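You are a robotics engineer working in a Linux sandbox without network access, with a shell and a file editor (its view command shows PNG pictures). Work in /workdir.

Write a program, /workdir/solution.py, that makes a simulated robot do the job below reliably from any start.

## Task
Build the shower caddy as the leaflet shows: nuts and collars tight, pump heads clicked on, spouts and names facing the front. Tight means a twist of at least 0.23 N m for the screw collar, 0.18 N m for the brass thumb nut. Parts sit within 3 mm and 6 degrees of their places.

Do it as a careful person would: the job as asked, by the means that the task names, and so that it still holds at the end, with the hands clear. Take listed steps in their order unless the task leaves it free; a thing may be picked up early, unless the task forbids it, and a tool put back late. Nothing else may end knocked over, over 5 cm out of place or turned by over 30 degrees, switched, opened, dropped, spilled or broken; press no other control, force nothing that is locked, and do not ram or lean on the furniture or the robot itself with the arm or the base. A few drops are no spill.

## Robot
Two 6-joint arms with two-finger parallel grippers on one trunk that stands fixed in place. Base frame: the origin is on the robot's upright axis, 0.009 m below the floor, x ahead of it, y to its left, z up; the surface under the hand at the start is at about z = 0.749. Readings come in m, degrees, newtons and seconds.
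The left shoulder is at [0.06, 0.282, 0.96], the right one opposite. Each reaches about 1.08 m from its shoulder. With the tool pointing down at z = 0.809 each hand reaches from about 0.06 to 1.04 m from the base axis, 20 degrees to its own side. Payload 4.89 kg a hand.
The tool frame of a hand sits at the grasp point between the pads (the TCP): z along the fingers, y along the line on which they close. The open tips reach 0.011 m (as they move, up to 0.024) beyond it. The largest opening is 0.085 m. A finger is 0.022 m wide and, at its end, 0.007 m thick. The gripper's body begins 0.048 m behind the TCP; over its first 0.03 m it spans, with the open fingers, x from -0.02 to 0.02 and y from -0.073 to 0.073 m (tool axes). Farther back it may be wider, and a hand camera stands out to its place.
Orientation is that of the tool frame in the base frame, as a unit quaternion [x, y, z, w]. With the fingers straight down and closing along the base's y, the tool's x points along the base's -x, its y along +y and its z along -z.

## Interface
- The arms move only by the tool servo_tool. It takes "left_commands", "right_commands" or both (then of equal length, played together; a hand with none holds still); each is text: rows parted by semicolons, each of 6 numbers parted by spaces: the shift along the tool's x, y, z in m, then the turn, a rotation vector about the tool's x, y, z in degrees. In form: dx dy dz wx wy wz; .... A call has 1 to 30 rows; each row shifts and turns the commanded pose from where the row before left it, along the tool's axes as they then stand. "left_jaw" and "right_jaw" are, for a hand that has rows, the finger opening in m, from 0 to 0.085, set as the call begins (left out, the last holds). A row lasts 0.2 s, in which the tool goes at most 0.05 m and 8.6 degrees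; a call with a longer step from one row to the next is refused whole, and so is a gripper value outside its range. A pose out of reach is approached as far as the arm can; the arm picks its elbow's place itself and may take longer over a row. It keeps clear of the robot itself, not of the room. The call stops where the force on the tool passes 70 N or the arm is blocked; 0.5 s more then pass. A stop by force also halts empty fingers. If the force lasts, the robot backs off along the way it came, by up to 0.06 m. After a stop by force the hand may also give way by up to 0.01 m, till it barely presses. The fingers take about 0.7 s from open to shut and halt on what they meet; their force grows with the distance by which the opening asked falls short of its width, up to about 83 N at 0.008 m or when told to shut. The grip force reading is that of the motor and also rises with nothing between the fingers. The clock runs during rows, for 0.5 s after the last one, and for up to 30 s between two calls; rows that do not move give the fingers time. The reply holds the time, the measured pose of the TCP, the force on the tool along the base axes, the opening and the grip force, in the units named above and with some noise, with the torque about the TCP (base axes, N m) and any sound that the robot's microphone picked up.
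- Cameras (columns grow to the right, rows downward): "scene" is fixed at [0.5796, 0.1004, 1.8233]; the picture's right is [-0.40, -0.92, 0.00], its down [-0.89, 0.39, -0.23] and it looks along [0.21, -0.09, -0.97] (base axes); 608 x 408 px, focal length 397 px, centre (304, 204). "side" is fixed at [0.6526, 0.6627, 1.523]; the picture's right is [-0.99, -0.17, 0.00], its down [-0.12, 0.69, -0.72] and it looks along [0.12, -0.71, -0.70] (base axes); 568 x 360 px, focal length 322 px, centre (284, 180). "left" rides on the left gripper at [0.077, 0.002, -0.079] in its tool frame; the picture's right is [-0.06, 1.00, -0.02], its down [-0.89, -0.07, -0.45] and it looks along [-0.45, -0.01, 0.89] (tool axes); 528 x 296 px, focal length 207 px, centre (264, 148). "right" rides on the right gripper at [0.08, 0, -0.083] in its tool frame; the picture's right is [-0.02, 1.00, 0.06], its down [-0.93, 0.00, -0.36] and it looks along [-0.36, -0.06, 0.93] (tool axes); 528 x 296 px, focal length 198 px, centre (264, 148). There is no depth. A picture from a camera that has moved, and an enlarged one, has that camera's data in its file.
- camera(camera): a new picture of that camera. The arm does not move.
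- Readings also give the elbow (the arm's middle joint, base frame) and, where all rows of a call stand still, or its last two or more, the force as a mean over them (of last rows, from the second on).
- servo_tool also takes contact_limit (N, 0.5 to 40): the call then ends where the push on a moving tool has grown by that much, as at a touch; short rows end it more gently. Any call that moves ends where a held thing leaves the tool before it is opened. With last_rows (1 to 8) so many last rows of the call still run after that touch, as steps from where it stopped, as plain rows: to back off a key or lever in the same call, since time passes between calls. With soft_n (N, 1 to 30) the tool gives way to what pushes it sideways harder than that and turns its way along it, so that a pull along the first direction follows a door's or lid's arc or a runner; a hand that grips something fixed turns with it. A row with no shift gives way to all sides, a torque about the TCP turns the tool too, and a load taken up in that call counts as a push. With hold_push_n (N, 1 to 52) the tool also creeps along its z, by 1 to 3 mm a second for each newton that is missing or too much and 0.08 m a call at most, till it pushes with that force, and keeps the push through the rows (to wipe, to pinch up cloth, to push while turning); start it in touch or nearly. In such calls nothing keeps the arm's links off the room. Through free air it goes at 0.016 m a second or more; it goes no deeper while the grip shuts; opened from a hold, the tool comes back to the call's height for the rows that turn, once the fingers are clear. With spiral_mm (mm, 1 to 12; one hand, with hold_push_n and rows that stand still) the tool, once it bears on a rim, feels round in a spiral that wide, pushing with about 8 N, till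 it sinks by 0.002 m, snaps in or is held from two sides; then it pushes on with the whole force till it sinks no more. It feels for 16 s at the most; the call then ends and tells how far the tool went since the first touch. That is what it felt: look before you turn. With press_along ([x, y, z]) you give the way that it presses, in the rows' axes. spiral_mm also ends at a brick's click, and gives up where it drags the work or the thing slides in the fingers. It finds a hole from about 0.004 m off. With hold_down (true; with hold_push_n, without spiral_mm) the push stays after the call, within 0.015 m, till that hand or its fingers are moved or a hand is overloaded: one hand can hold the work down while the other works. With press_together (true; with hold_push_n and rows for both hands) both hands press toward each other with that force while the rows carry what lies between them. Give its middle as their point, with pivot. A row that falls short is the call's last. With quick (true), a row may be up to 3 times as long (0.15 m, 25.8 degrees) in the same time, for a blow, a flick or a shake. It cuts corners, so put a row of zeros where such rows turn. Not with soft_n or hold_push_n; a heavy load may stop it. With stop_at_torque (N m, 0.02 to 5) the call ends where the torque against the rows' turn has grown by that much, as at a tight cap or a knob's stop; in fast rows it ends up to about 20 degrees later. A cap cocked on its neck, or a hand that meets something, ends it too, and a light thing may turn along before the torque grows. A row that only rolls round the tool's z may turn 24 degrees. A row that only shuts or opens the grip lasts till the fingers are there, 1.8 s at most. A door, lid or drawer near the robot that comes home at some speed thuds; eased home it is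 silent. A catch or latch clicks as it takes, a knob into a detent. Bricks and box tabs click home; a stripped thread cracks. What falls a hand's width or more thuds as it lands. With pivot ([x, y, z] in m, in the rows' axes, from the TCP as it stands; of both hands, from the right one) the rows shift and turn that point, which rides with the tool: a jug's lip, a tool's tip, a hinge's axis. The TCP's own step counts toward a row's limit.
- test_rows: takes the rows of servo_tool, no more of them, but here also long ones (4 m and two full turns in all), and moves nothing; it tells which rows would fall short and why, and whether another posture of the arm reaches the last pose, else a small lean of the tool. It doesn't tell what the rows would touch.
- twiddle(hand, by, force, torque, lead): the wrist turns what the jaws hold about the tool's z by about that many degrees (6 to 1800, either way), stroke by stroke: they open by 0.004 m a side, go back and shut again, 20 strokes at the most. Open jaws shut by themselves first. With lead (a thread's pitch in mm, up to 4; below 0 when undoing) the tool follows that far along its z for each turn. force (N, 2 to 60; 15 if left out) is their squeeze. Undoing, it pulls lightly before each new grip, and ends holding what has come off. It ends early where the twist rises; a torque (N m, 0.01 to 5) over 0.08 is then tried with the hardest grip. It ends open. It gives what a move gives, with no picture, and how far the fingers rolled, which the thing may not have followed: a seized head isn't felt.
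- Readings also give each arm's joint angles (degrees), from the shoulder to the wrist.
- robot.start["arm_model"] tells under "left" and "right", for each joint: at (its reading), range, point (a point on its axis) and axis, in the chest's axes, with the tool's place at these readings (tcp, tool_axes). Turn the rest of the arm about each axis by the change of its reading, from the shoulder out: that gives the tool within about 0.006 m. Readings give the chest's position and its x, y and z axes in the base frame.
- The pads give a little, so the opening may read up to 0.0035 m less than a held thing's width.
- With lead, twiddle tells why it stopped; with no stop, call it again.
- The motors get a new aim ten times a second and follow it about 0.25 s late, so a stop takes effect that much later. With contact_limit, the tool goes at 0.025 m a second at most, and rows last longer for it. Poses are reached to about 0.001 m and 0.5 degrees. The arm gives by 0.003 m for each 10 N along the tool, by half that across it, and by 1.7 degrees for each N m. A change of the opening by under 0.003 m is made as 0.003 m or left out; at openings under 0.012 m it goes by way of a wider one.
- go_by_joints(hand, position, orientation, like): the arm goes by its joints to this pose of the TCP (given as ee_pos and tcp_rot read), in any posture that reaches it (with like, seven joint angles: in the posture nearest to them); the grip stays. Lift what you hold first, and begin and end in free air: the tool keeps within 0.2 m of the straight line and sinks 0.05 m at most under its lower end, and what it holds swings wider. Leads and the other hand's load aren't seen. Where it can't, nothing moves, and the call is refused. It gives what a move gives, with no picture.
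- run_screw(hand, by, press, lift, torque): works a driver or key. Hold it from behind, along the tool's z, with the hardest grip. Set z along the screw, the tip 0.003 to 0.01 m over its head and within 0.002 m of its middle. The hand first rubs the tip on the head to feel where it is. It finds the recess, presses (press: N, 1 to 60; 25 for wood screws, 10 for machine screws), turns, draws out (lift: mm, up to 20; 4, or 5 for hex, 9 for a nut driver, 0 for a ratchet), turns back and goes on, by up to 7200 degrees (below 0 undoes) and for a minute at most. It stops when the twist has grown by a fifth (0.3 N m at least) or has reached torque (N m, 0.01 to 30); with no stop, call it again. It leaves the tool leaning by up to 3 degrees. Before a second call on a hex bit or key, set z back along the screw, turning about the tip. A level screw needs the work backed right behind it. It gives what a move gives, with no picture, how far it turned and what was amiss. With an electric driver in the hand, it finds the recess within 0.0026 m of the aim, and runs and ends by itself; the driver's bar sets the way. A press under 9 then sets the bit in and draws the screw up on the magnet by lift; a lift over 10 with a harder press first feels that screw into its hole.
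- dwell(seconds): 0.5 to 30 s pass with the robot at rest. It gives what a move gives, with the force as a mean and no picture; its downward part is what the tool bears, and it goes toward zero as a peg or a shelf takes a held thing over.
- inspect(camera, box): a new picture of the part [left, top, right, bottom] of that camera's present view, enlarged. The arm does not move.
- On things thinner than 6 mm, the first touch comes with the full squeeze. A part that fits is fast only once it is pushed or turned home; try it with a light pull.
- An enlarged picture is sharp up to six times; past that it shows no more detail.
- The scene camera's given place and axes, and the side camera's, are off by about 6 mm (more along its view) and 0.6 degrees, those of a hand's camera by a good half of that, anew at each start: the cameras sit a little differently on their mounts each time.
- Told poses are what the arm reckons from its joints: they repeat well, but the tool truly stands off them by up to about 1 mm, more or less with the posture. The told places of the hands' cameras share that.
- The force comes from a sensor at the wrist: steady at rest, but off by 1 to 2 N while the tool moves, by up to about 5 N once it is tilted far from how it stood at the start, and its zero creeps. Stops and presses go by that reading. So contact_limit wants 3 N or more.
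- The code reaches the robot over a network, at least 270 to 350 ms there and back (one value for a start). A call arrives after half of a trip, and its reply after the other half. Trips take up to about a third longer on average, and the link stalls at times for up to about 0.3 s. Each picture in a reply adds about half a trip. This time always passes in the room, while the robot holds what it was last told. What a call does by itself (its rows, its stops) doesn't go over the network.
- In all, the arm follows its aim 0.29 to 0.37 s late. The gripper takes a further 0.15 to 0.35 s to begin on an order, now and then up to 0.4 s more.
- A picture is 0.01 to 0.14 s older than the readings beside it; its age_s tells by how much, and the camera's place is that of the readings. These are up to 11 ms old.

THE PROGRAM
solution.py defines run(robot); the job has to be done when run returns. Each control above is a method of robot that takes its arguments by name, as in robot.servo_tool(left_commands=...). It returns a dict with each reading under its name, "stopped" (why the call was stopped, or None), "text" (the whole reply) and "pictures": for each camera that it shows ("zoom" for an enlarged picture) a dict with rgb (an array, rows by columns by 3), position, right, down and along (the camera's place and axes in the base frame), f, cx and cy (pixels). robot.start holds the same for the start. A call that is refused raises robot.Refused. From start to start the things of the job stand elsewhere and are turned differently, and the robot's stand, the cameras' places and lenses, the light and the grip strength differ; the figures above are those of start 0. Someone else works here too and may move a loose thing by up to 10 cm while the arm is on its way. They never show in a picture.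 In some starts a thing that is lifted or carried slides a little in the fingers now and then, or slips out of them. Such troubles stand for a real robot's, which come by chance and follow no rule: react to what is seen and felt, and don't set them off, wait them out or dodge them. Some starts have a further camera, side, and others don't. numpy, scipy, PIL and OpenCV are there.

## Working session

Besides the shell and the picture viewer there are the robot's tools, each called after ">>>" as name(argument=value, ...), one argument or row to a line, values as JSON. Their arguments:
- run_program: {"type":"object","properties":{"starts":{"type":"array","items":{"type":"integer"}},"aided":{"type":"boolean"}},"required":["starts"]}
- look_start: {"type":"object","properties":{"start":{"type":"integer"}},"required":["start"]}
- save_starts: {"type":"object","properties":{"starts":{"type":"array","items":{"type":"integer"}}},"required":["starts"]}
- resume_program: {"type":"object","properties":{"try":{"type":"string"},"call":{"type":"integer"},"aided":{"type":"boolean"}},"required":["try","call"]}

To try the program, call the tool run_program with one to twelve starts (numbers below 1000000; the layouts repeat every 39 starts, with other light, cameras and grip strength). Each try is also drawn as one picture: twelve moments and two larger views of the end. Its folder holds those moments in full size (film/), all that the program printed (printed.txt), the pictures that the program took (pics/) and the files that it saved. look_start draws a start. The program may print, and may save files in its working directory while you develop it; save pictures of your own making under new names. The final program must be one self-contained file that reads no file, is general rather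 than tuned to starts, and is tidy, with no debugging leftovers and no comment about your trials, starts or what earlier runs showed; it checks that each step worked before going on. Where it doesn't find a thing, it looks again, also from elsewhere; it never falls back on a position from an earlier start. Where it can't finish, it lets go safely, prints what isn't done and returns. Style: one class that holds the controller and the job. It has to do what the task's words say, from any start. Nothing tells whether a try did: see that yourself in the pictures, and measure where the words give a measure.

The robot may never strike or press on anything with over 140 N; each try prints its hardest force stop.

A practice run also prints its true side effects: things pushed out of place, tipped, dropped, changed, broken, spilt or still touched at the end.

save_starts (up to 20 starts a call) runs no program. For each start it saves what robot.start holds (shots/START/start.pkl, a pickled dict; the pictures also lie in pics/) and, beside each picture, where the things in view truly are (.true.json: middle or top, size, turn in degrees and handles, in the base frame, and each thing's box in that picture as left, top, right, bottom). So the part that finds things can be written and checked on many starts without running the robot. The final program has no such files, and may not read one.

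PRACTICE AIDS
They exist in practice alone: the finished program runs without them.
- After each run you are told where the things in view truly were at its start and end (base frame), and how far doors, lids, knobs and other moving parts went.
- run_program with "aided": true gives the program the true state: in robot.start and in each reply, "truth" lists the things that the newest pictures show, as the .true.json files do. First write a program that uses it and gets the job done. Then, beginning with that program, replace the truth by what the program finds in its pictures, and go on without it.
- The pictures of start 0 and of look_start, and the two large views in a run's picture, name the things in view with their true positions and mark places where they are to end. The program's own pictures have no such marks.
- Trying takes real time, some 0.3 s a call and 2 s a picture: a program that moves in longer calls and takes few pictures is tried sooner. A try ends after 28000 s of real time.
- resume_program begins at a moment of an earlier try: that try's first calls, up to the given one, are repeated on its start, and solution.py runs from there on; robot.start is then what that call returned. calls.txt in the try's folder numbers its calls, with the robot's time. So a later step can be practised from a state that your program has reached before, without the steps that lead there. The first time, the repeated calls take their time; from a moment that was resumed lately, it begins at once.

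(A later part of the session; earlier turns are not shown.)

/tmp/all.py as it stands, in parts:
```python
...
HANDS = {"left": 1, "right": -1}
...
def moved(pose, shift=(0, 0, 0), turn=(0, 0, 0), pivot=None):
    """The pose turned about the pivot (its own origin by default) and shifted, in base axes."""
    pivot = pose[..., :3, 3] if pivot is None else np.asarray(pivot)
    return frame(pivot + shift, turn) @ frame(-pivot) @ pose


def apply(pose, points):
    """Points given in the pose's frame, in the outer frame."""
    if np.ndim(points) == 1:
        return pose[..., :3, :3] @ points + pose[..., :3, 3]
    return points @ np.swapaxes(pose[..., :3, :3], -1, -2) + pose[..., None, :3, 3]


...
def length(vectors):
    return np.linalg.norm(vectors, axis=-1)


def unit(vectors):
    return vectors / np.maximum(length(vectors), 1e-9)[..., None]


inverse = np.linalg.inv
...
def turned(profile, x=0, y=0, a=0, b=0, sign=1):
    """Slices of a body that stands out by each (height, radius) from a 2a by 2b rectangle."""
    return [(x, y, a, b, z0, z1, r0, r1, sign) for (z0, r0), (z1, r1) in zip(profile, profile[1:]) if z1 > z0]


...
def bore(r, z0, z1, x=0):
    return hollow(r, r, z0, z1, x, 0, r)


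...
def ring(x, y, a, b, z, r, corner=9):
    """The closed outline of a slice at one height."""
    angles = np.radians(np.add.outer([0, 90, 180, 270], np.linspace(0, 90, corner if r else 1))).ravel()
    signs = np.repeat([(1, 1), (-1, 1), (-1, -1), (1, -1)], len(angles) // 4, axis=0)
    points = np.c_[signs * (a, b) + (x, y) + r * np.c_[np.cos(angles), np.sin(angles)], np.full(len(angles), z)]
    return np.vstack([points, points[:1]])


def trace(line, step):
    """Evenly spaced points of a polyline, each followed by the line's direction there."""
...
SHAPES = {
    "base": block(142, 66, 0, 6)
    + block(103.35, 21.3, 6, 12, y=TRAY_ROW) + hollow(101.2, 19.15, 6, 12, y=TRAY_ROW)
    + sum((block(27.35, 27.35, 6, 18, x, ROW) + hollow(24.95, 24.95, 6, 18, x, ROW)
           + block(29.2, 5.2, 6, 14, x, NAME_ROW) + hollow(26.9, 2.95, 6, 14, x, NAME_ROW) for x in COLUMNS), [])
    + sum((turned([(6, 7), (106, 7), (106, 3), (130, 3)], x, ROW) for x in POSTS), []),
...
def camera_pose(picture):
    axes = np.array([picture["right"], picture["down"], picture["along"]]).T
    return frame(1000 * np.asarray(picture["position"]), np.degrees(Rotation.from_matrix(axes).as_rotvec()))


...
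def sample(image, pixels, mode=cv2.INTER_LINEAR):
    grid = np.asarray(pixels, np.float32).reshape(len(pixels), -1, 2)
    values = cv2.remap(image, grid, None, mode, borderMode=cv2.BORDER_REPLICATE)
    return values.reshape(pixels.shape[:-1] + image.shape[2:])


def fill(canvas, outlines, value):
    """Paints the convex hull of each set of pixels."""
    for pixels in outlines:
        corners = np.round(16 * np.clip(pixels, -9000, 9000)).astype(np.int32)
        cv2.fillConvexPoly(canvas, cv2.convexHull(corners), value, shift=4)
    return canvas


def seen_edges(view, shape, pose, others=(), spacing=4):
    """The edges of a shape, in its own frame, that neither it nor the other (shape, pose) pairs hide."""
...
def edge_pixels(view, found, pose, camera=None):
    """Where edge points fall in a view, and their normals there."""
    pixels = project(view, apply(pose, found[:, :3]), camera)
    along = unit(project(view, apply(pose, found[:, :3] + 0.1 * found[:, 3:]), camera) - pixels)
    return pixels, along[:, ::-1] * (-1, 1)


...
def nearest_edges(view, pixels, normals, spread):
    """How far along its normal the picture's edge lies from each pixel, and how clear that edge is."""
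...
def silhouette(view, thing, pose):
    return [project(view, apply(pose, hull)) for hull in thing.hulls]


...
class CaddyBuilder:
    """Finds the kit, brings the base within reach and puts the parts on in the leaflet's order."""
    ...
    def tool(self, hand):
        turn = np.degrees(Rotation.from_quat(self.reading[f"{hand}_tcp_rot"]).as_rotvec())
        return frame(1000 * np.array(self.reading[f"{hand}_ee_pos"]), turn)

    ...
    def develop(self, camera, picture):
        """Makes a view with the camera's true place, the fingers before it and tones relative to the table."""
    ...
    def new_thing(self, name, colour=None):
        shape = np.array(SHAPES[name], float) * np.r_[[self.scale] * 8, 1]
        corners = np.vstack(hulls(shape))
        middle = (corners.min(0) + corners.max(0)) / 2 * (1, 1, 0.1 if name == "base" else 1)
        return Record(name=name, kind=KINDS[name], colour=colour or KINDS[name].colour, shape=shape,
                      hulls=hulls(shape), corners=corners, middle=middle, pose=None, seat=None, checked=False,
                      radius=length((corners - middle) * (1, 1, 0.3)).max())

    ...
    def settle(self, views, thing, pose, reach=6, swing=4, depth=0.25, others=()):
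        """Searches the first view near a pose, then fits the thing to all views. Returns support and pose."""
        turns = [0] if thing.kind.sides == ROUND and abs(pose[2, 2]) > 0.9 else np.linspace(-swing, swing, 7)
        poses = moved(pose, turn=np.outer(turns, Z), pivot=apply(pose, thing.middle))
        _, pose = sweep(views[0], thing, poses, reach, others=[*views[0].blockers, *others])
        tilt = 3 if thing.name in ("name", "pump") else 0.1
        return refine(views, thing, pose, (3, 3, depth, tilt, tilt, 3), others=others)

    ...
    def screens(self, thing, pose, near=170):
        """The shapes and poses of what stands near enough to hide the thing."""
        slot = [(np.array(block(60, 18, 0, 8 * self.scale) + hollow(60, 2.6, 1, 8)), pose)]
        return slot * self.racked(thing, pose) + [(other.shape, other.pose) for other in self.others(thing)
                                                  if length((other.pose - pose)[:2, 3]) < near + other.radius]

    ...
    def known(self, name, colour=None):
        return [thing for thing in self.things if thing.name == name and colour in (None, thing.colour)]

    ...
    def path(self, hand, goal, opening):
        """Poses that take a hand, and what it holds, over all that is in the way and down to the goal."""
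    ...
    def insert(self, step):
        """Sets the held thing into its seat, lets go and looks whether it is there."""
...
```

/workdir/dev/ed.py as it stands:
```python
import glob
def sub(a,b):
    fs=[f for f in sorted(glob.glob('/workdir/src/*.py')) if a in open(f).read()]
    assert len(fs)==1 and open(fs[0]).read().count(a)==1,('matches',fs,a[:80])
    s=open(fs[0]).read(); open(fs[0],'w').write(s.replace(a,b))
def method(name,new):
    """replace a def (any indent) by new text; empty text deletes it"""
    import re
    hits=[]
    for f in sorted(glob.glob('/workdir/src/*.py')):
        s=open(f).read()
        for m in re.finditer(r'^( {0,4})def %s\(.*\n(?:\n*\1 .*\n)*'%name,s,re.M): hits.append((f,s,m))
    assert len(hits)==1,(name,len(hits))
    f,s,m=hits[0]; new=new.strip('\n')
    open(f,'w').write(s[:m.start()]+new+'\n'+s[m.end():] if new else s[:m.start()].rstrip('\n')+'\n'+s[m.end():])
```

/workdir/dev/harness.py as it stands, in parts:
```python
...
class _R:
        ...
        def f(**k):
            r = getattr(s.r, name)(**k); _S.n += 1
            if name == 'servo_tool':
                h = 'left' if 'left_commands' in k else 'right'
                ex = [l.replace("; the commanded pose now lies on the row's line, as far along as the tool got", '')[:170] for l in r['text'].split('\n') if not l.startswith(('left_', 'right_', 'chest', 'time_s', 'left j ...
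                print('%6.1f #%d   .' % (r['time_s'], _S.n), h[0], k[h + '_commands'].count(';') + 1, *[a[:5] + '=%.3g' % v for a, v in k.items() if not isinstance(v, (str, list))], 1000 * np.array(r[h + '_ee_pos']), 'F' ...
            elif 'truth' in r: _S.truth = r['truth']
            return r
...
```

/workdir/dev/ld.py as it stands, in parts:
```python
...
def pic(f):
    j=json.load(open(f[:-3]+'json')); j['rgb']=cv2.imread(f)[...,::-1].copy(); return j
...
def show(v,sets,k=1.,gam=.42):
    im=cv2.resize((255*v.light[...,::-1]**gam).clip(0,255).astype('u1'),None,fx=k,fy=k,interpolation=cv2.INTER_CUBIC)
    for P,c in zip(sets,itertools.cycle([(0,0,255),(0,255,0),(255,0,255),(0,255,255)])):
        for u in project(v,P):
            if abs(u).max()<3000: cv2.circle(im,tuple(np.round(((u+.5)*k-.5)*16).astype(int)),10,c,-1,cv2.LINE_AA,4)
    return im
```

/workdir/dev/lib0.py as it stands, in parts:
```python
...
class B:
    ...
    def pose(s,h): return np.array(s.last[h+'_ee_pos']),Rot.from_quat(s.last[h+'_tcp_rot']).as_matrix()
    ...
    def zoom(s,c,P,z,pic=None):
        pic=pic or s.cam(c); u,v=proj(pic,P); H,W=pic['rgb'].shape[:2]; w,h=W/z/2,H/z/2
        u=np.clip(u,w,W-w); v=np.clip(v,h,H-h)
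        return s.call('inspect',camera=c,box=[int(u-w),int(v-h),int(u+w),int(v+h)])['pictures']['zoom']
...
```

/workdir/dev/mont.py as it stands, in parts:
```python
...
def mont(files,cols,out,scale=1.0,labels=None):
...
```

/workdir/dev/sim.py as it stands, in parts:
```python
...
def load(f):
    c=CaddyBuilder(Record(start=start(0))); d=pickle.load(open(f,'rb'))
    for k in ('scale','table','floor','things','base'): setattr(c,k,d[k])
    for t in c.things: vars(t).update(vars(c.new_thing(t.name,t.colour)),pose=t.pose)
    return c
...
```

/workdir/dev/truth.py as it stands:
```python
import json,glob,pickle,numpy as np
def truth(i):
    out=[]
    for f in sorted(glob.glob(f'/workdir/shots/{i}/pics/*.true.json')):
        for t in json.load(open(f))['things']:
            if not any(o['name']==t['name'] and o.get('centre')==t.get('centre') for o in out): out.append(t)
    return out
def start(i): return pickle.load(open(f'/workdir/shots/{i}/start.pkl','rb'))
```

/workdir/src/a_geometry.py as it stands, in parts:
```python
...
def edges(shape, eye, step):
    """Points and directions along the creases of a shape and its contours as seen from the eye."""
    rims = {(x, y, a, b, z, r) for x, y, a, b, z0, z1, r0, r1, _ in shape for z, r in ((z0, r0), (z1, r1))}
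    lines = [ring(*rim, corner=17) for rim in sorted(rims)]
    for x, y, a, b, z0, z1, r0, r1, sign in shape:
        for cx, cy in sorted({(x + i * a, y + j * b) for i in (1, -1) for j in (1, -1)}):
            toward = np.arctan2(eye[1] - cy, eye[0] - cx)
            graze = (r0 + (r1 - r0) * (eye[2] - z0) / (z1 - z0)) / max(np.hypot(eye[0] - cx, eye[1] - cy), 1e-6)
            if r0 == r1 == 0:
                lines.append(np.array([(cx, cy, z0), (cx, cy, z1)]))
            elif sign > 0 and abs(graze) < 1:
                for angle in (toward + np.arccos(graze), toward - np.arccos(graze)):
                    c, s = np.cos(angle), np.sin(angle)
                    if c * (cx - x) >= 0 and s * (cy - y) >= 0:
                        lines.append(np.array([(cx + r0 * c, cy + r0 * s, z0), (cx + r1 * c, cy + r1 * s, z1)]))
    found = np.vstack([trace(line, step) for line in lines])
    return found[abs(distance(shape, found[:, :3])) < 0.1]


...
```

```bash
cd /workdir; sed -n '/STEP bottle/,$p' runs/013_start1/log.txt | head -28 | cut -c1-260; grep -v "   \. " runs/013_start4/log.txt | cut -c1-170
```

```text
  99.4 #49 == STEP bottle green [-70.  28.   6.] real 147 cpu 29
  99.4 #49 HOVER bottle green [888. 196. 732.] h12.7 t0.0 left tilt -5 closing 60 150 at [  0.    0.  112.5] cost 5
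 107.2 #50   . r 29 [ 420.6 -599.2 1102.3] F [ 0.2  0.1 -0.8] T -0.02 0.03 -0.01 gap 44.3 0 e109 s-46
 113.7 #51   . l 24 left_=0.0379 [885.9 195.6 901.2] F [ 0.3  0.4 -0.2] T -0.07 0.07 0.0 gap 38.4 0 e49 s-12
 113.7 #52 fit bottle green 0.64 [889.  196.2 731.9] h10.0 t0.1 moved [ 0.9  0.3 -0.1] [ 0.  -0.  -2.7]
 116.1 #53   . l 4 [887.5 197.2 880.3] F [0.7 0.1 0.5] T -0.02 0.13 0.01 gap 38.4 0 e50 s-14
 118.1 #54   . l 5 conta=6 [887.3 197.2 860.9] F [0.5 0.5 0.4] T -0.07 0.1 0.01 gap 38.4 0 e51 s-14
 118.1 #54 feel False [-0.2  0.5  0.4]
 120.7 #55   . l 1 left_=0.0154 [887.4 197.1 861. ] F [0.3 0.7 0.6] T -0.09 0.08 0.01 gap 21.2 59 e51 s-14
 124.7 #56   . l 15 [865.7  47.2 889. ] F [ 0.3  0.3 -0.1] T -0.05 0.05 0.01 gap 21.2 59 e38 s-3
 124.7 #57 grip bottle 0.37 foot [-21.1   0.8   2.4] [  0.2 -10.9   1.3]
 124.7 #57 fit base light 0.72 [854.  -26.3 731.8] h-78.2 t0.0 moved [1.  0.1 0. ] [-0.  -0.   0.7]
 127.2 #58   . l 2 [866.7  46.5 883.9] F [-0.4 -0.3  0.5] T 0.05 -0.06 -0.02 gap 21.2 59 e4 s-1
 128.8 #59   . l 8 conta=4 [866.5  46.6 883.3] F [ 0.6 -0.1  0.3] T 0.01 0.04 0.0 gap 21.2 59 e2 s-1 stopped in row 4 (left hand): the force on the tool changed by as much as was asked
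 128.8 #59 feel True [-2.   0.9 15. ]
 130.2 #60   . l 1 [865.3  47.2 890.1] F [0.  0.3 0.3] T -0.05 0.01 -0.01 gap 21.2 59 e4 s-1
 130.2 #61 grip bottle 0.39 foot [-0.4  0.1 -0.1] [-0.  0. -0.]
 130.2 #61 fit base light 0.67 [853.9 -26.1 731.7] h-78.3 t0.0 moved [-0.1  0.3 -0. ] [-0.  0. -0.]
 132.3 #62   . l 1 [865.3  47.2 890.1] F [-0.1  0.4  0.3] T -0.06 -0.01 -0.01 gap 21.2 59 e4 s-1 left hand out of reach, approached as far as the arm can: row 1 (row 1: joint 3 at its end (1 is at the shoulder); short by 0.008 m and 2.0 degrees)
 134.4 #63   . l 12 conta=4 [865.8  47.5 883.3] F [ 0.  -0.5  1.2] T 0.04 0.01 -0.01 gap 21.2 59 e4 s-1 stopped in row 6 (left hand): the force on the tool changed by as much as was asked
 134.4 #63 feel True [-2.2  1.5 15.1]
 152.0 #64   . l 3 hold_=8 spira=2 [865.6  48.1 883.1] F [ 0.1 -1.   7.1] T -0.23 0.25 0.02 gap 21.2 59 e2 s-4 left hand out of reach, approached as far as the arm can: row 3 (row 3: joint 3 at its end (1 is at the shoulder); short by 0.0 m and 0.0 degrees) th
 153.5 #65   . l 1 [866.   48.2 886.5] F [-0.1  0.5  0.2] T -0.08 0.0 0.0 gap 21.2 59 e4 s-3
 153.5 #66 grip bottle 0.42 foot [-0.2  0.1  0. ] [-0.  -0.1  0. ]
 153.5 #66 fit base light 0.67 [853.9 -26.1 731.7] h-78.3 t0.0 moved [-0.1 -0.1 -0. ] [-0.  0.  0.]
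 155.7 #67   . l 1 [866.   48.2 886.4] F [-0.2  0.5  0.3] T -0.08 -0.02 -0.01 gap 21.2 59 e4 s-3 left hand out of reach, approached as far as the arm can: row 1 (row 1: joint 3 at its end (1 is at the shoulder); short by 0.006 m and 3.0 degrees)
 157.6 #68   . l 10 conta=4 [865.8  48.4 883.2] F [0.5 0.4 1.4] T -0.05 0.01 0.02 gap 21.2 58 e2 s-2 stopped in row 5 (left hand): the force on the tool changed by as much as was asked
 157.6 #68 feel True [-2.3  2.6 15. ]
  22.9 #32 LOOK s=1.0061 z=735.5 missing [] []
  22.9 #32 BASE [883.3 -84.2 735.5] h-90.8 t0.0 -> ('[852.  -80.  735.5] h-83.0 t0.0', np.True_)
  22.9 #32 HOVER base light [883.3 -84.2 735.5] h-90.8 t0.0 right tilt -5 closing 180 180 at [35.2 28.2 13.1] cost 4
  60.8 #34 fit base light 0.81 [883.7 -84.8 735.5] h-90.9 t0.0 moved [ 0.3 -0.6 -0. ] [-0.   0.  -0.1]
  65.8 #36 feel False [-0.3  0.1 -0.4]
  75.0 #42 fit base light 0.82 [854.9 -81.9 735.5] h-83.8 t0.0 moved [ 2.9 -1.9 -0. ] [-0.  -0.  -0.8]
  75.0 #42 BASE [854.9 -81.9 735.5] h-83.8 t0.0 -> None
  75.0 #42 == STEP tray None [  0.  -25.1   6. ] real 114 cpu 31
  75.0 #42 HOVER tray light [621.5 -78.2 735.7] h93.0 t0.0 right tilt 0 closing 90 270 at [ 0.   0.  16.1] cost 3
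  80.3 #44 fit tray light 0.91 [621.7 -77.8 735.7] h93.0 t0.0 moved [ 0.2  0.4 -0. ] [-0.  -0.  -0.1]
  84.8 #46 feel False [ 0.3  1.  -0.3]
  89.9 #49 grip tray 0.81 foot [-0.   0.4 -0. ] [-0.  -0.  -0.2]
  89.9 #49 fit base light 0.78 [854.8 -81.2 735.6] h-83.7 t0.0 moved [-0.1  0.7  0.1] [-0. -0.  0.]
  94.1 #51 feel True [-0.   0.1  2.3]
  97.2 #54 fit tray light 0.88 [829.6 -84.1 741.7] h-83.4 t0.0 moved [-0.1 -0.1  0. ] [-0.  -0.   0.3]
  97.2 #54 == STEP bottle green [-70.  28.   6.] real 134 cpu 32
  97.2 #54 HOVER bottle green [816.2 265.  735.5] h0.4 t0.0 left tilt -15 closing 80 170 at [  0.    0.  113.7] cost 8
 110.8 #57 fit bottle green 0.70 [816.7 264.9 735.4] h2.2 t0.0 moved [ 0.5 -0.1 -0.1] [-0.  -0.   1.9]
 115.3 #59 feel False [-0.6 -0.1 -0.3]
 122.4 #62 grip bottle 0.58 foot [-1.8  0.9  1.1] [ 0.3 -0.7  2.2]
 122.4 #62 fit base light 0.74 [854.2 -81.9 735.6] h-83.8 t0.0 moved [-0.5 -0.6 -0.1] [ 0.  0. -0.]
 126.1 #64 feel True [-0.   0.4 14.6]
 127.2 #66 grip bottle 0.63 foot [ 1.8 -0.3  4.2] [1.3 0.9 4.8]
 127.2 #66 fit base light 0.74 [854.  -82.  735.5] h-83.8 t0.0 moved [-0.2 -0.2 -0. ] [ 0.  0. -0.]
 131.6 #68 feel True [ 0.7 -0.6  8.8]
 137.6 #72 fit bottle green 0.55 [875.8  -8.6 741.5] h-83.1 t0.0 moved [ 1.4  0.4 -0.1] [-0.  -0.   0.7]
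 137.6 #72 == STEP bottle orange [ 0. 28.  6.] real 179 cpu 33
 137.6 #72 HOVER bottle orange [843.3 151.  735.6] h77.4 t0.0 left tilt -25 closing 340 160 at [  0.    0.  113.7] cost 13
 141.2 #74 fit bottle orange 0.74 [843.  151.6 735.5] h74.6 t0.1 moved [-0.4  0.6 -0.1] [ 0.  -0.  -2.8]
 145.6 #76 feel False [-0.3  0.3 -0.6]
 152.3 #79 grip bottle 0.55 foot [-1.5  0.2  0.8] [ 0.1 -0.6  0.2]
 152.3 #79 fit base light 0.68 [854.5 -81.6 735.5] h-83.5 t0.0 moved [ 0.5  0.4 -0.1] [0.  0.  0.2]
 156.3 #81 feel True [ 0.4  0.3 11.6]
 157.5 #83 grip bottle 0.56 foot [-0.6  0.3  0.5] [ 0.1 -0.3  0.3]
 157.5 #83 fit base light 0.68 [854.5 -82.  735.5] h-83.5 t0.1 moved [-0.  -0.3 -0. ] [0. 0. 0.]
 161.3 #85 feel True [ 0.6  0.3 11.5]
 169.6 #89 fit bottle orange 0.63 [883.6 -78.9 741.5] h-86.3 t0.1 moved [ 1.1 -0.2 -0. ] [ 0.  -0.  -2.8]
 169.6 #89 == STEP bottle pink [70. 28.  6.] real 217 cpu 34
 169.6 #89 HOVER bottle pink [960.1 193.5 735.8] h23.2 t0.0 left tilt -35 closing 50 140 at [  0.    0.  113.7] cost 19
 173.4 #91 fit bottle pink 0.67 [959.2 193.7 735.6] h17.3 t0.0 moved [-0.9  0.2 -0.2] [-0. -0. -6.]
 177.8 #93 feel False [-0.6  0.2  0.2]
 184.5 #96 grip bottle 0.53 foot [-0.8 -0.   0.9] [ 0.  -0.5  0. ]
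 184.5 #96 fit base light 0.69 [854.6 -81.5 735.4] h-83.6 t0.1 moved [ 0.1  0.5 -0. ] [ 0.   0.  -0.1]
 188.5 #98 feel True [ 0.2 -0.5 12.4]
 189.7 #100 grip bottle 0.53 foot [-0.3  0.2  0.3] [-0. -0.  0.]
 189.7 #100 fit base light 0.69 [855.  -81.6 735.4] h-83.7 t0.1 moved [ 0.3 -0.1 -0. ] [ 0.   0.  -0.1]
 193.6 #102 feel True [ 0.2 -0.2 12.2]
 202.4 #106 fit bottle pink 0.59 [ 891.7 -149.4  741.2] h-86.3 t0.1 moved [ 1.  -0.9 -0.1] [-0.  -0.  -2.6]
 202.4 #106 == STEP plate None [  0.  28. 106.] real 259 cpu 36
 202.4 #106 HOVER plate light [ 725.1 -108.2  747.5] h99.3 t0.0 right tilt 0 closing 90 270 at [0.  0.  3.5] cost 15
 215.9 #109 fit plate light 0.95 [ 725.2 -108.2  747.5] h99.2 t0.0 moved [ 0.1 -0.  -0. ] [ 0.   0.  -0.1]
 220.7 #111 feel False [-0.7  0.2 -0.5]
 225.4 #114 grip plate 0.84 foot [-0.2 -0.3 -0.1] [ 0.  -0.1 -0.1]
 225.4 #114 fit base light 0.78 [854.8 -81.7 735.4] h-83.8 t0.1 moved [-0.1 -0.2  0. ] [-0.   0.  -0.1]
 231.2 #116 feel False [0.4 0.4 0.3]
 234.0 #119 fit plate light 0.84 [883.2 -79.1 841.9] h-84.0 t0.1 moved [ 0.3 -0.3 -0.1] [-0.  -0.  -0.2]
 234.0 #119 == STEP nut None [-126.   28.  118.] real 289 cpu 36
 234.0 #119 HOVER nut brass [845.3 345.7 735.3] h0.2 t0.0 left tilt -10 closing 90 160 at [ 0.   0.  10.1] cost 5
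 247.7 #122 fit nut brass 0.87 [846.1 345.2 735.4] h-0.1 t0.0 moved [ 0.7 -0.5  0.2] [-0.  -0.  -0.3]
 252.1 #124 feel False [-0.6  0.3 -0.6]
 258.5 #127 grip nut 0.84 foot [ 0.   0.1 -0.2] [ 0.  -0.4 -0. ]
 258.5 #127 fit plate light 0.82 [882.7 -78.9 841.8] h-84.1 t0.1 moved [-0.5  0.2 -0.1] [-0.  0. -0.]
 263.2 #129 feel True [-0.1  0.4  0.4]
 266.4 #132 fit nut brass 0.82 [868.6  47.3 854.5] h-84.1 t0.1 moved [-1.   0.1  0.2] [-0.  -0.  -0.3]
 266.4 #132 SCREW left tilt 0 arc 300
 273.6 #134 fit nut brass 0.79 [870.1  47.  854.7] h-84.4 t0.1 moved [ 1.5 -0.3  0.2] [ 0.   0.  -0.2]
 277.2 #136 feel False [ 0.2 -0.2  0.4]
 366.1 #171 fit nut brass 0.81 [870.3  46.4 848.4] h-84.1 t0.0 moved [ 0.2 -0.5  0.2] [0. 0. 0.]
 372.8 #172 END real 462 cpu 38
```

```bash
cd /workdir && cat dev/mont.py | head -20; cat > dev/ov.sh <<'EOF'
#!/bin/bash
# ov.sh cols scale run:n,n,n run:n ...
c=$1; s=$2; shift 2; fs=()
for a in "$@"; do r=${a%%:*}; IFS=, read -ra ns <<< "${a##*:}"; for n in "${ns[@]}"; do fs+=(/workdir/runs/${r/_/_start}/ov/$(printf %04d $n).jpg); done; done
rm -f /workdir/view/a.png; python3 /workdir/dev/mont.py /workdir/view/a.png $c $s "${fs[@]}"
EOF
chmod +x dev/ov.sh; dev/ov.sh 2 1 013_1:52,57 013_4:57,62,91,96
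```

```text
import sys,cv2,numpy as np
def mont(files,cols,out,scale=1.0,labels=None):
    ims=[cv2.imread(f) if isinstance(f,str) else f for f in files]
    ims=[cv2.resize(i,None,fx=scale,fy=scale,interpolation=cv2.INTER_CUBIC if scale>1 else cv2.INTER_AREA) for i in ims]
    h=max(i.shape[0] for i in ims);w=max(i.shape[1] for i in ims)
    rows=(len(ims)+cols-1)//cols
    M=np.zeros((rows*h,cols*w,3),np.uint8)
    for k,i in enumerate(ims):
        if i.ndim==2: i=cv2.cvtColor(i,cv2.COLOR_GRAY2BGR)
        i=i.copy()
        if labels: cv2.putText(i,str(labels[k]),(3,16),0,0.55,(0,255,255),2)
        M[k//cols*h:k//cols*h+i.shape[0],k%cols*w:k%cols*w+i.shape[1]]=i
    cv2.imwrite(out,M)
if __name__=='__main__':
    mont(sys.argv[4:],int(sys.argv[2]),sys.argv[1],float(sys.argv[3]),[f.split('/')[-1][:-4] for f in sys.argv[4:]])
```

View /workdir/view/a.png

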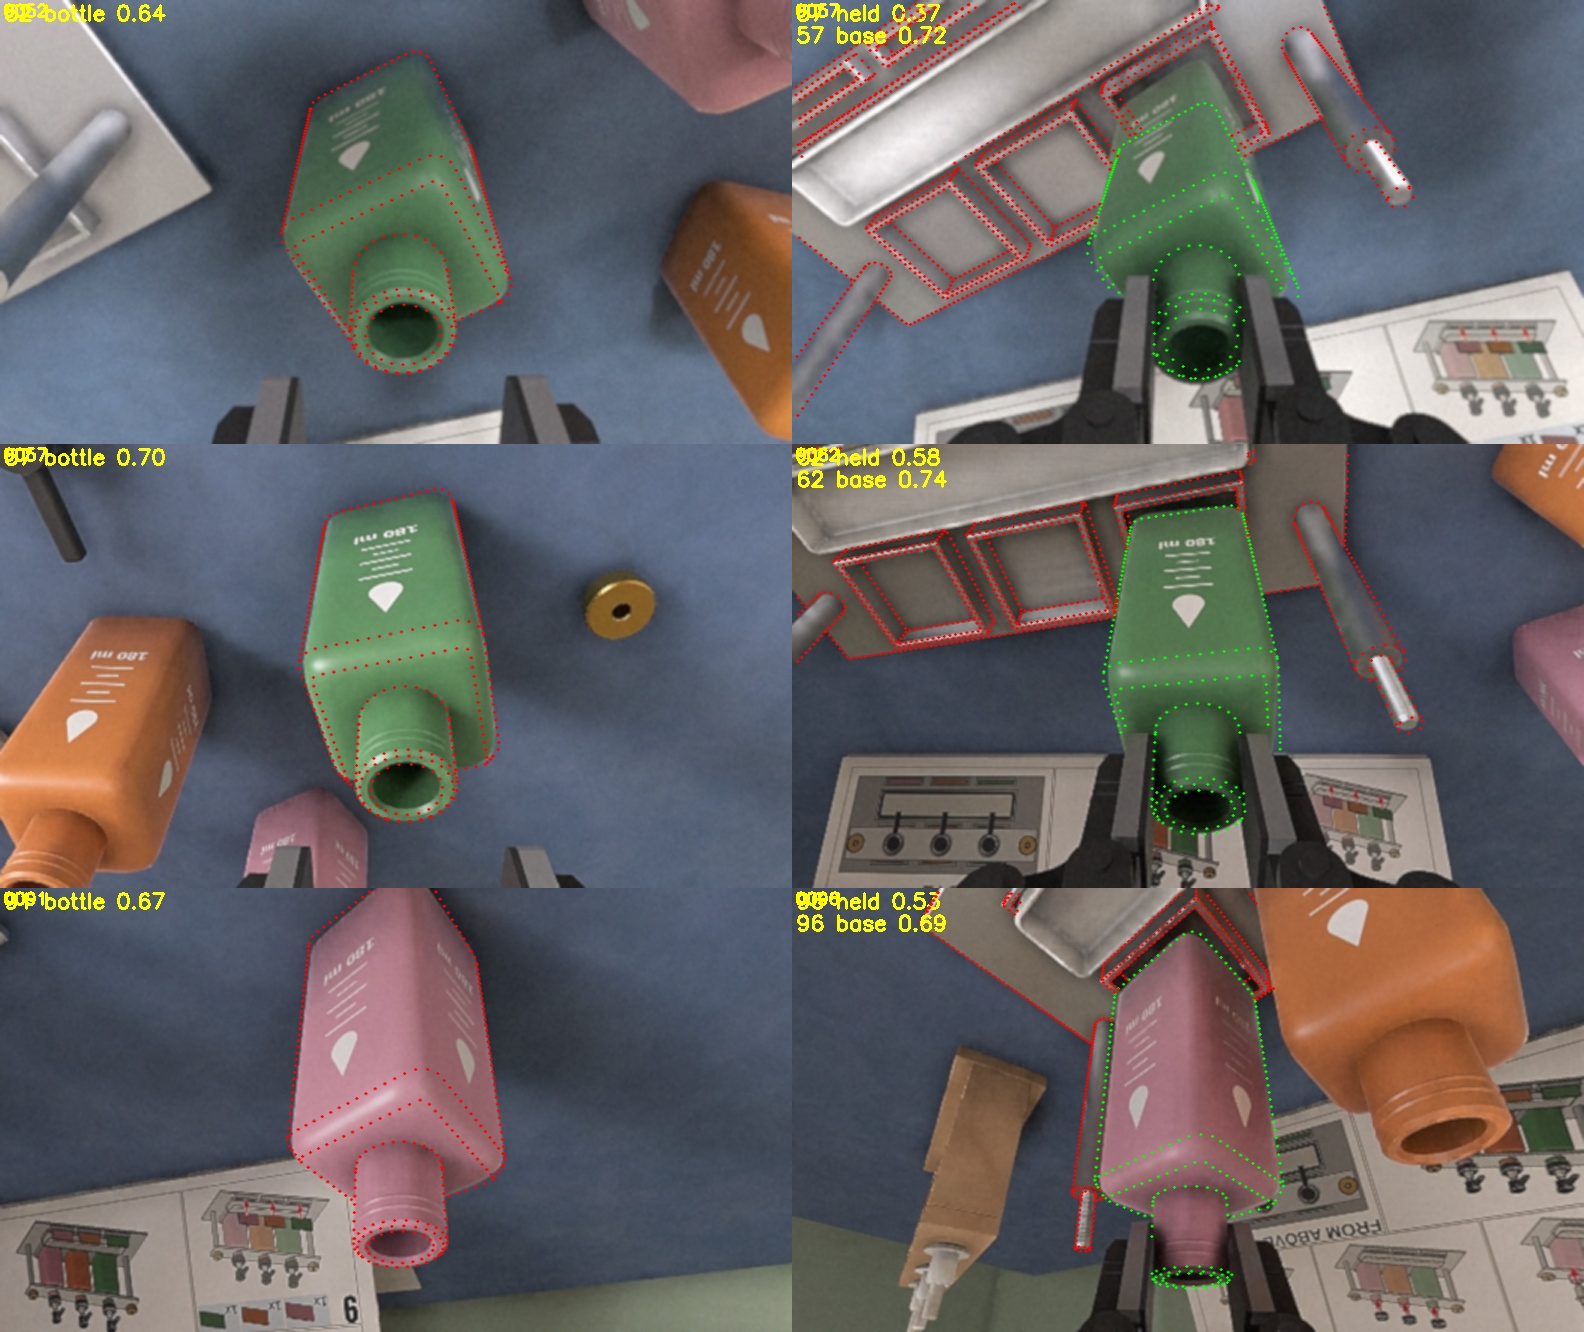

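```bash
cd /workdir && ls runs/013_start4/pics | sed -n '60,70p'; sed -n '50,58p' runs/013_start4/calls.txt | cut -c1-100; ls runs/013_start4/ov | head -8; du -sh runs/013_start4; df -h . | tail -1
python3 - <<'EOF'
import sys; sys.path.insert(0,'/workdir/dev')
from ed import *
sub('''    rims = {(x, y, a, b, z, r) for x, y, a, b, z0, z1, r0, r1, _ in shape for z, r in ((z0, r0), (z1, r1))}
    lines = [ring(*rim, corner=17) for rim in sorted(rims)]
    for x, y, a, b, z0, z1, r0, r1, sign in shape:
''','''    lines, below, above = [], {}, {}
    for x, y, a, b, z0, z1, r0, r1, sign in shape:
        below[x, y, a, b, z1, r1] = above[x, y, a, b, z0, r0] = np.degrees(np.arctan2(r1 - r0, z1 - z0))
''')
sub('''    found = np.vstack([trace(line, step) for line in lines])
''','''    found = [trace(line, step) for line in lines]
    for rim in {**below, **above}:
        points = trace(ring(*rim, corner=17), step)
        if abs(below.get(rim, 90) - above.get(rim, -90)) < 35:
            rays = eye - points[:, :3]
            outward = (rays * np.cross(points[:, 3:], Z)).sum(1)
            lower, upper = (outward * np.cos(slant) - rays[:, 2] * np.sin(slant)
                            for slant in np.radians([below.get(rim, 90), above.get(rim, -90)]))
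            points = points[lower * upper < 0]
        found.append(points)
    found = np.vstack(found)
''')
EOF
```

```text
034_zoom.png
035_zoom.json
035_zoom.png
036_zoom.json
036_zoom.png
039_zoom.json
039_zoom.png
049_zoom.json
049_zoom.png
052_zoom.json
052_zoom.png
50 91.9 s servo_tool
51 94.1 s servo_tool
52 95.7 s servo_tool
53 97.2 s servo_tool
54 97.5 s inspect
55 104.7 s servo_tool
56 110.8 s servo_tool
57 111.2 s inspect
58 113.1 s servo_tool
0034.jpg
0034.pkl
0042.jpg
0042.pkl
0044.jpg
0044.pkl
0049.jpg
0049.pkl
29M	runs/013_start4
/dev/vda        252G  1.9G   80G   3% /
```

```bash
cd /workdir && for i in 1 3 4; do ls runs/013_start$i/pics/*zoom.png | wc -l; grep -c inspect runs/013_start$i/calls.txt; done; ls runs/013_start4/pics/*zoom.png | xargs -n1 basename | tr -d 'a-z_.' | tr '\n' ' '; echo; grep inspect runs/013_start4/calls.txt | cut -d' ' -f1 | tr '\n' ' '
```

```text
122
122
143
143
53
53
002 003 004 005 006 008 009 010 012 014 015 016 017 018 019 020 023 024 025 026 027 028 029 030 033 034 035 036 039 049 052 058 065 070 076 081 088 091 097 101 108 111 117 122 129 133 138 144 148 153 159 161 203 
2 3 4 5 6 7 8 9 11 12 13 14 15 16 17 18 20 21 22 23 24 25 26 27 29 30 31 32 34 42 44 49 54 57 62 66 72 74 79 83 89 91 96 100 106 109 114 119 122 127 132 134 171 
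```

```bash
cd /workdir && cat >> dev/ld.py <<'EOF'
def rundir(r): return '/workdir/runs/'+r.replace('_','_start',1)
def zooms(r):
    d=rundir(r); ns=[int(l.split()[0]) for l in open(d+'/calls.txt') if 'inspect' in l]
    return dict(zip(ns,sorted(glob.glob(d+'/pics/*zoom.png'),key=lambda f:int(f.split('/')[-1].split('_')[0]))))
def state(r,tag):
    c=CaddyBuilder(Record(start=start(0))); d=rundir(r); c.floor=pickle.load(open(d+'/ov/first.pkl','rb'))['floor']
    vars(c).update(pickle.load(open(d+'/ov/%s.pkl'%('%04d'%tag if isinstance(tag,int) else tag),'rb')))
    for t in c.things: vars(t).update({k:v for k,v in vars(c.new_thing(t.name,t.colour)).items() if k not in ('pose','seat','checked') or not hasattr(t,k)})
    return c
def moment(r,n):
    """builder state and view of close-up call n"""
    c=state(r,n); p=pic(zooms(r)[n]); h=min(HANDS,key=lambda h:length(c.tool(h)[:3,3]-camera_pose(p)[:3,3]))
    return c,c.develop(h,p)
def events(r,pat): return [(int(m[0]),m[1]) for m in re.findall(r'#(\d+) (%s.*)'%pat,open(rundir(r)+'/log.txt').read())]
def over(v,items,k=1.5,txt=''):
    im=show(v,[apply(P,seen_edges(v,t.shape,P,v.blockers+o,5)[:,:3]) for t,P,o in items],k); cv2.putText(im,txt,(4,20),0,.7,(0,255,255),2); return im
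EOF
cat > dev/s1.py <<'EOF'
from ld import *
from scipy.optimize import least_squares
def shape(w,rc,rs,top,rb,rn,zn):
    a=np.radians([0,30,60,90]); 
    return turned([(0,rc-rb),(rb,rc)]+[(top-rs+rs*np.sin(t),rc-rs+rs*np.cos(t)) for t in a],a=w-rc,b=w-rc)+turned([(top,rn),(zn-1,rn),(zn,rn-1)])+bore(8.5,60,zn)
def sdf(q,p):
    w,rc,rs,top,rb,rn,zn=q
    d=abs(p[...,:2])-(w-rc); f=length(np.maximum(d,0))+np.minimum(d.max(-1),0)-rc; z=p[...,2]
    e=np.stack([f+rs,z-top+rs],-1); body=np.maximum(length(np.maximum(e,0))+np.minimum(e.max(-1),0)-rs,np.maximum(-z,(f+rb-z)*.707))
    r=length(p[...,:2])-rn; neck=np.maximum(np.maximum(r,z-zn),np.maximum(80-z,(r+1+z-zn)*.707))
    return np.minimum(body,neck)
D=[]
for r in ('013_1','013_2','013_3','013_4'):
    ev=events(r,'fit bottle')
    for n,l in ev[:3]+ev[3:][-3:]:
        c,v=moment(r,n); t=c.known('bottle',l.split()[2])[0]
        if not t.seat and t.pose[2,2]>.99: D.append((c,v,t))
q=np.array([24,8,8,98,1,12,123.])
for it in range(3):
    SHAPES['bottle']=shape(*np.r_[q[:2],min(q[2],q[1]-.1),q[3:]]); R=[]; cl=[]
    for c,v,t in D:
        vars(t).update(vars(c.new_thing('bottle',t.colour)),pose=t.pose); s,t.pose=c.settle([v],t,t.pose,6,8,.1,c.screens(t,t.pose)); cl.append(s)
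        E=seen_edges(v,t.shape,t.pose,v.blockers+c.screens(t,t.pose)); px,n=edge_pixels(v,E,t.pose)
        m=fill(np.zeros(v.size[::-1],'u1'),silhouette(v,t,t.pose),1); rim=sample(cv2.erode(m,np.ones((5,5))),px,0)==0
        miss,clear=nearest_edges(v,px,n,2); k=rim&(clear>.5); px=(px+n*miss[:,None])[k]
        ray=unit(np.c_[(px-v.centre)/v.f,np.ones(len(px))]@v.pose[:3,:3].T); d=length(apply(t.pose,E[k,:3])-v.pose[:3,3])
        R.append(v.pose[:3,3]+ray[:,None]*(d[:,None]+np.linspace(-14,14,113))[...,None])
    def res(x): return np.concatenate([sdf(x[:7],apply(inverse(moved(t.pose,y[:3],y[3]*Z)),P.reshape(-1,3)).reshape(P.shape)/c.scale).min(1) for (c,v,t),P,y in zip(D,R,x[7:].reshape(-1,4))]+[x[9::4]*1.])
    o=least_squares(res,np.r_[q,np.zeros(4*len(D))],loss='soft_l1',f_scale=.2,max_nfev=12); q=o.x[:7]; print(len(D),q,np.median(abs(o.fun)),np.array(cl))
mont([over(v,[(t,t.pose,[])]) for c,v,t in D[::3][:4]],2,'view/a.png')
EOF
python3 dev/s1.py
```

```text
19 [ 24.14   8.52   8.7   98.19   1.68  12.03 122.4 ] 0.08217773857473976 [0.78 0.73 0.72 0.74 0.78 0.79 0.77 0.78 0.78 0.77 0.62 0.84 0.84 0.83 0.85 0.84 0.85 0.88 0.86]
19 [ 24.17   8.67   8.72  98.22   1.96  12.02 122.42] 0.08134030660691138 [0.77 0.72 0.71 0.74 0.78 0.79 0.77 0.78 0.77 0.77 0.77 0.83 0.83 0.82 0.84 0.84 0.85 0.88 0.86]
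19 [ 24.19   8.77   8.73  98.24   2.15  12.02 122.45] 0.08025348616888373 [0.77 0.72 0.71 0.74 0.78 0.79 0.77 0.78 0.77 0.77 0.77 0.83 0.83 0.82 0.84 0.84 0.85 0.88 0.86]
```

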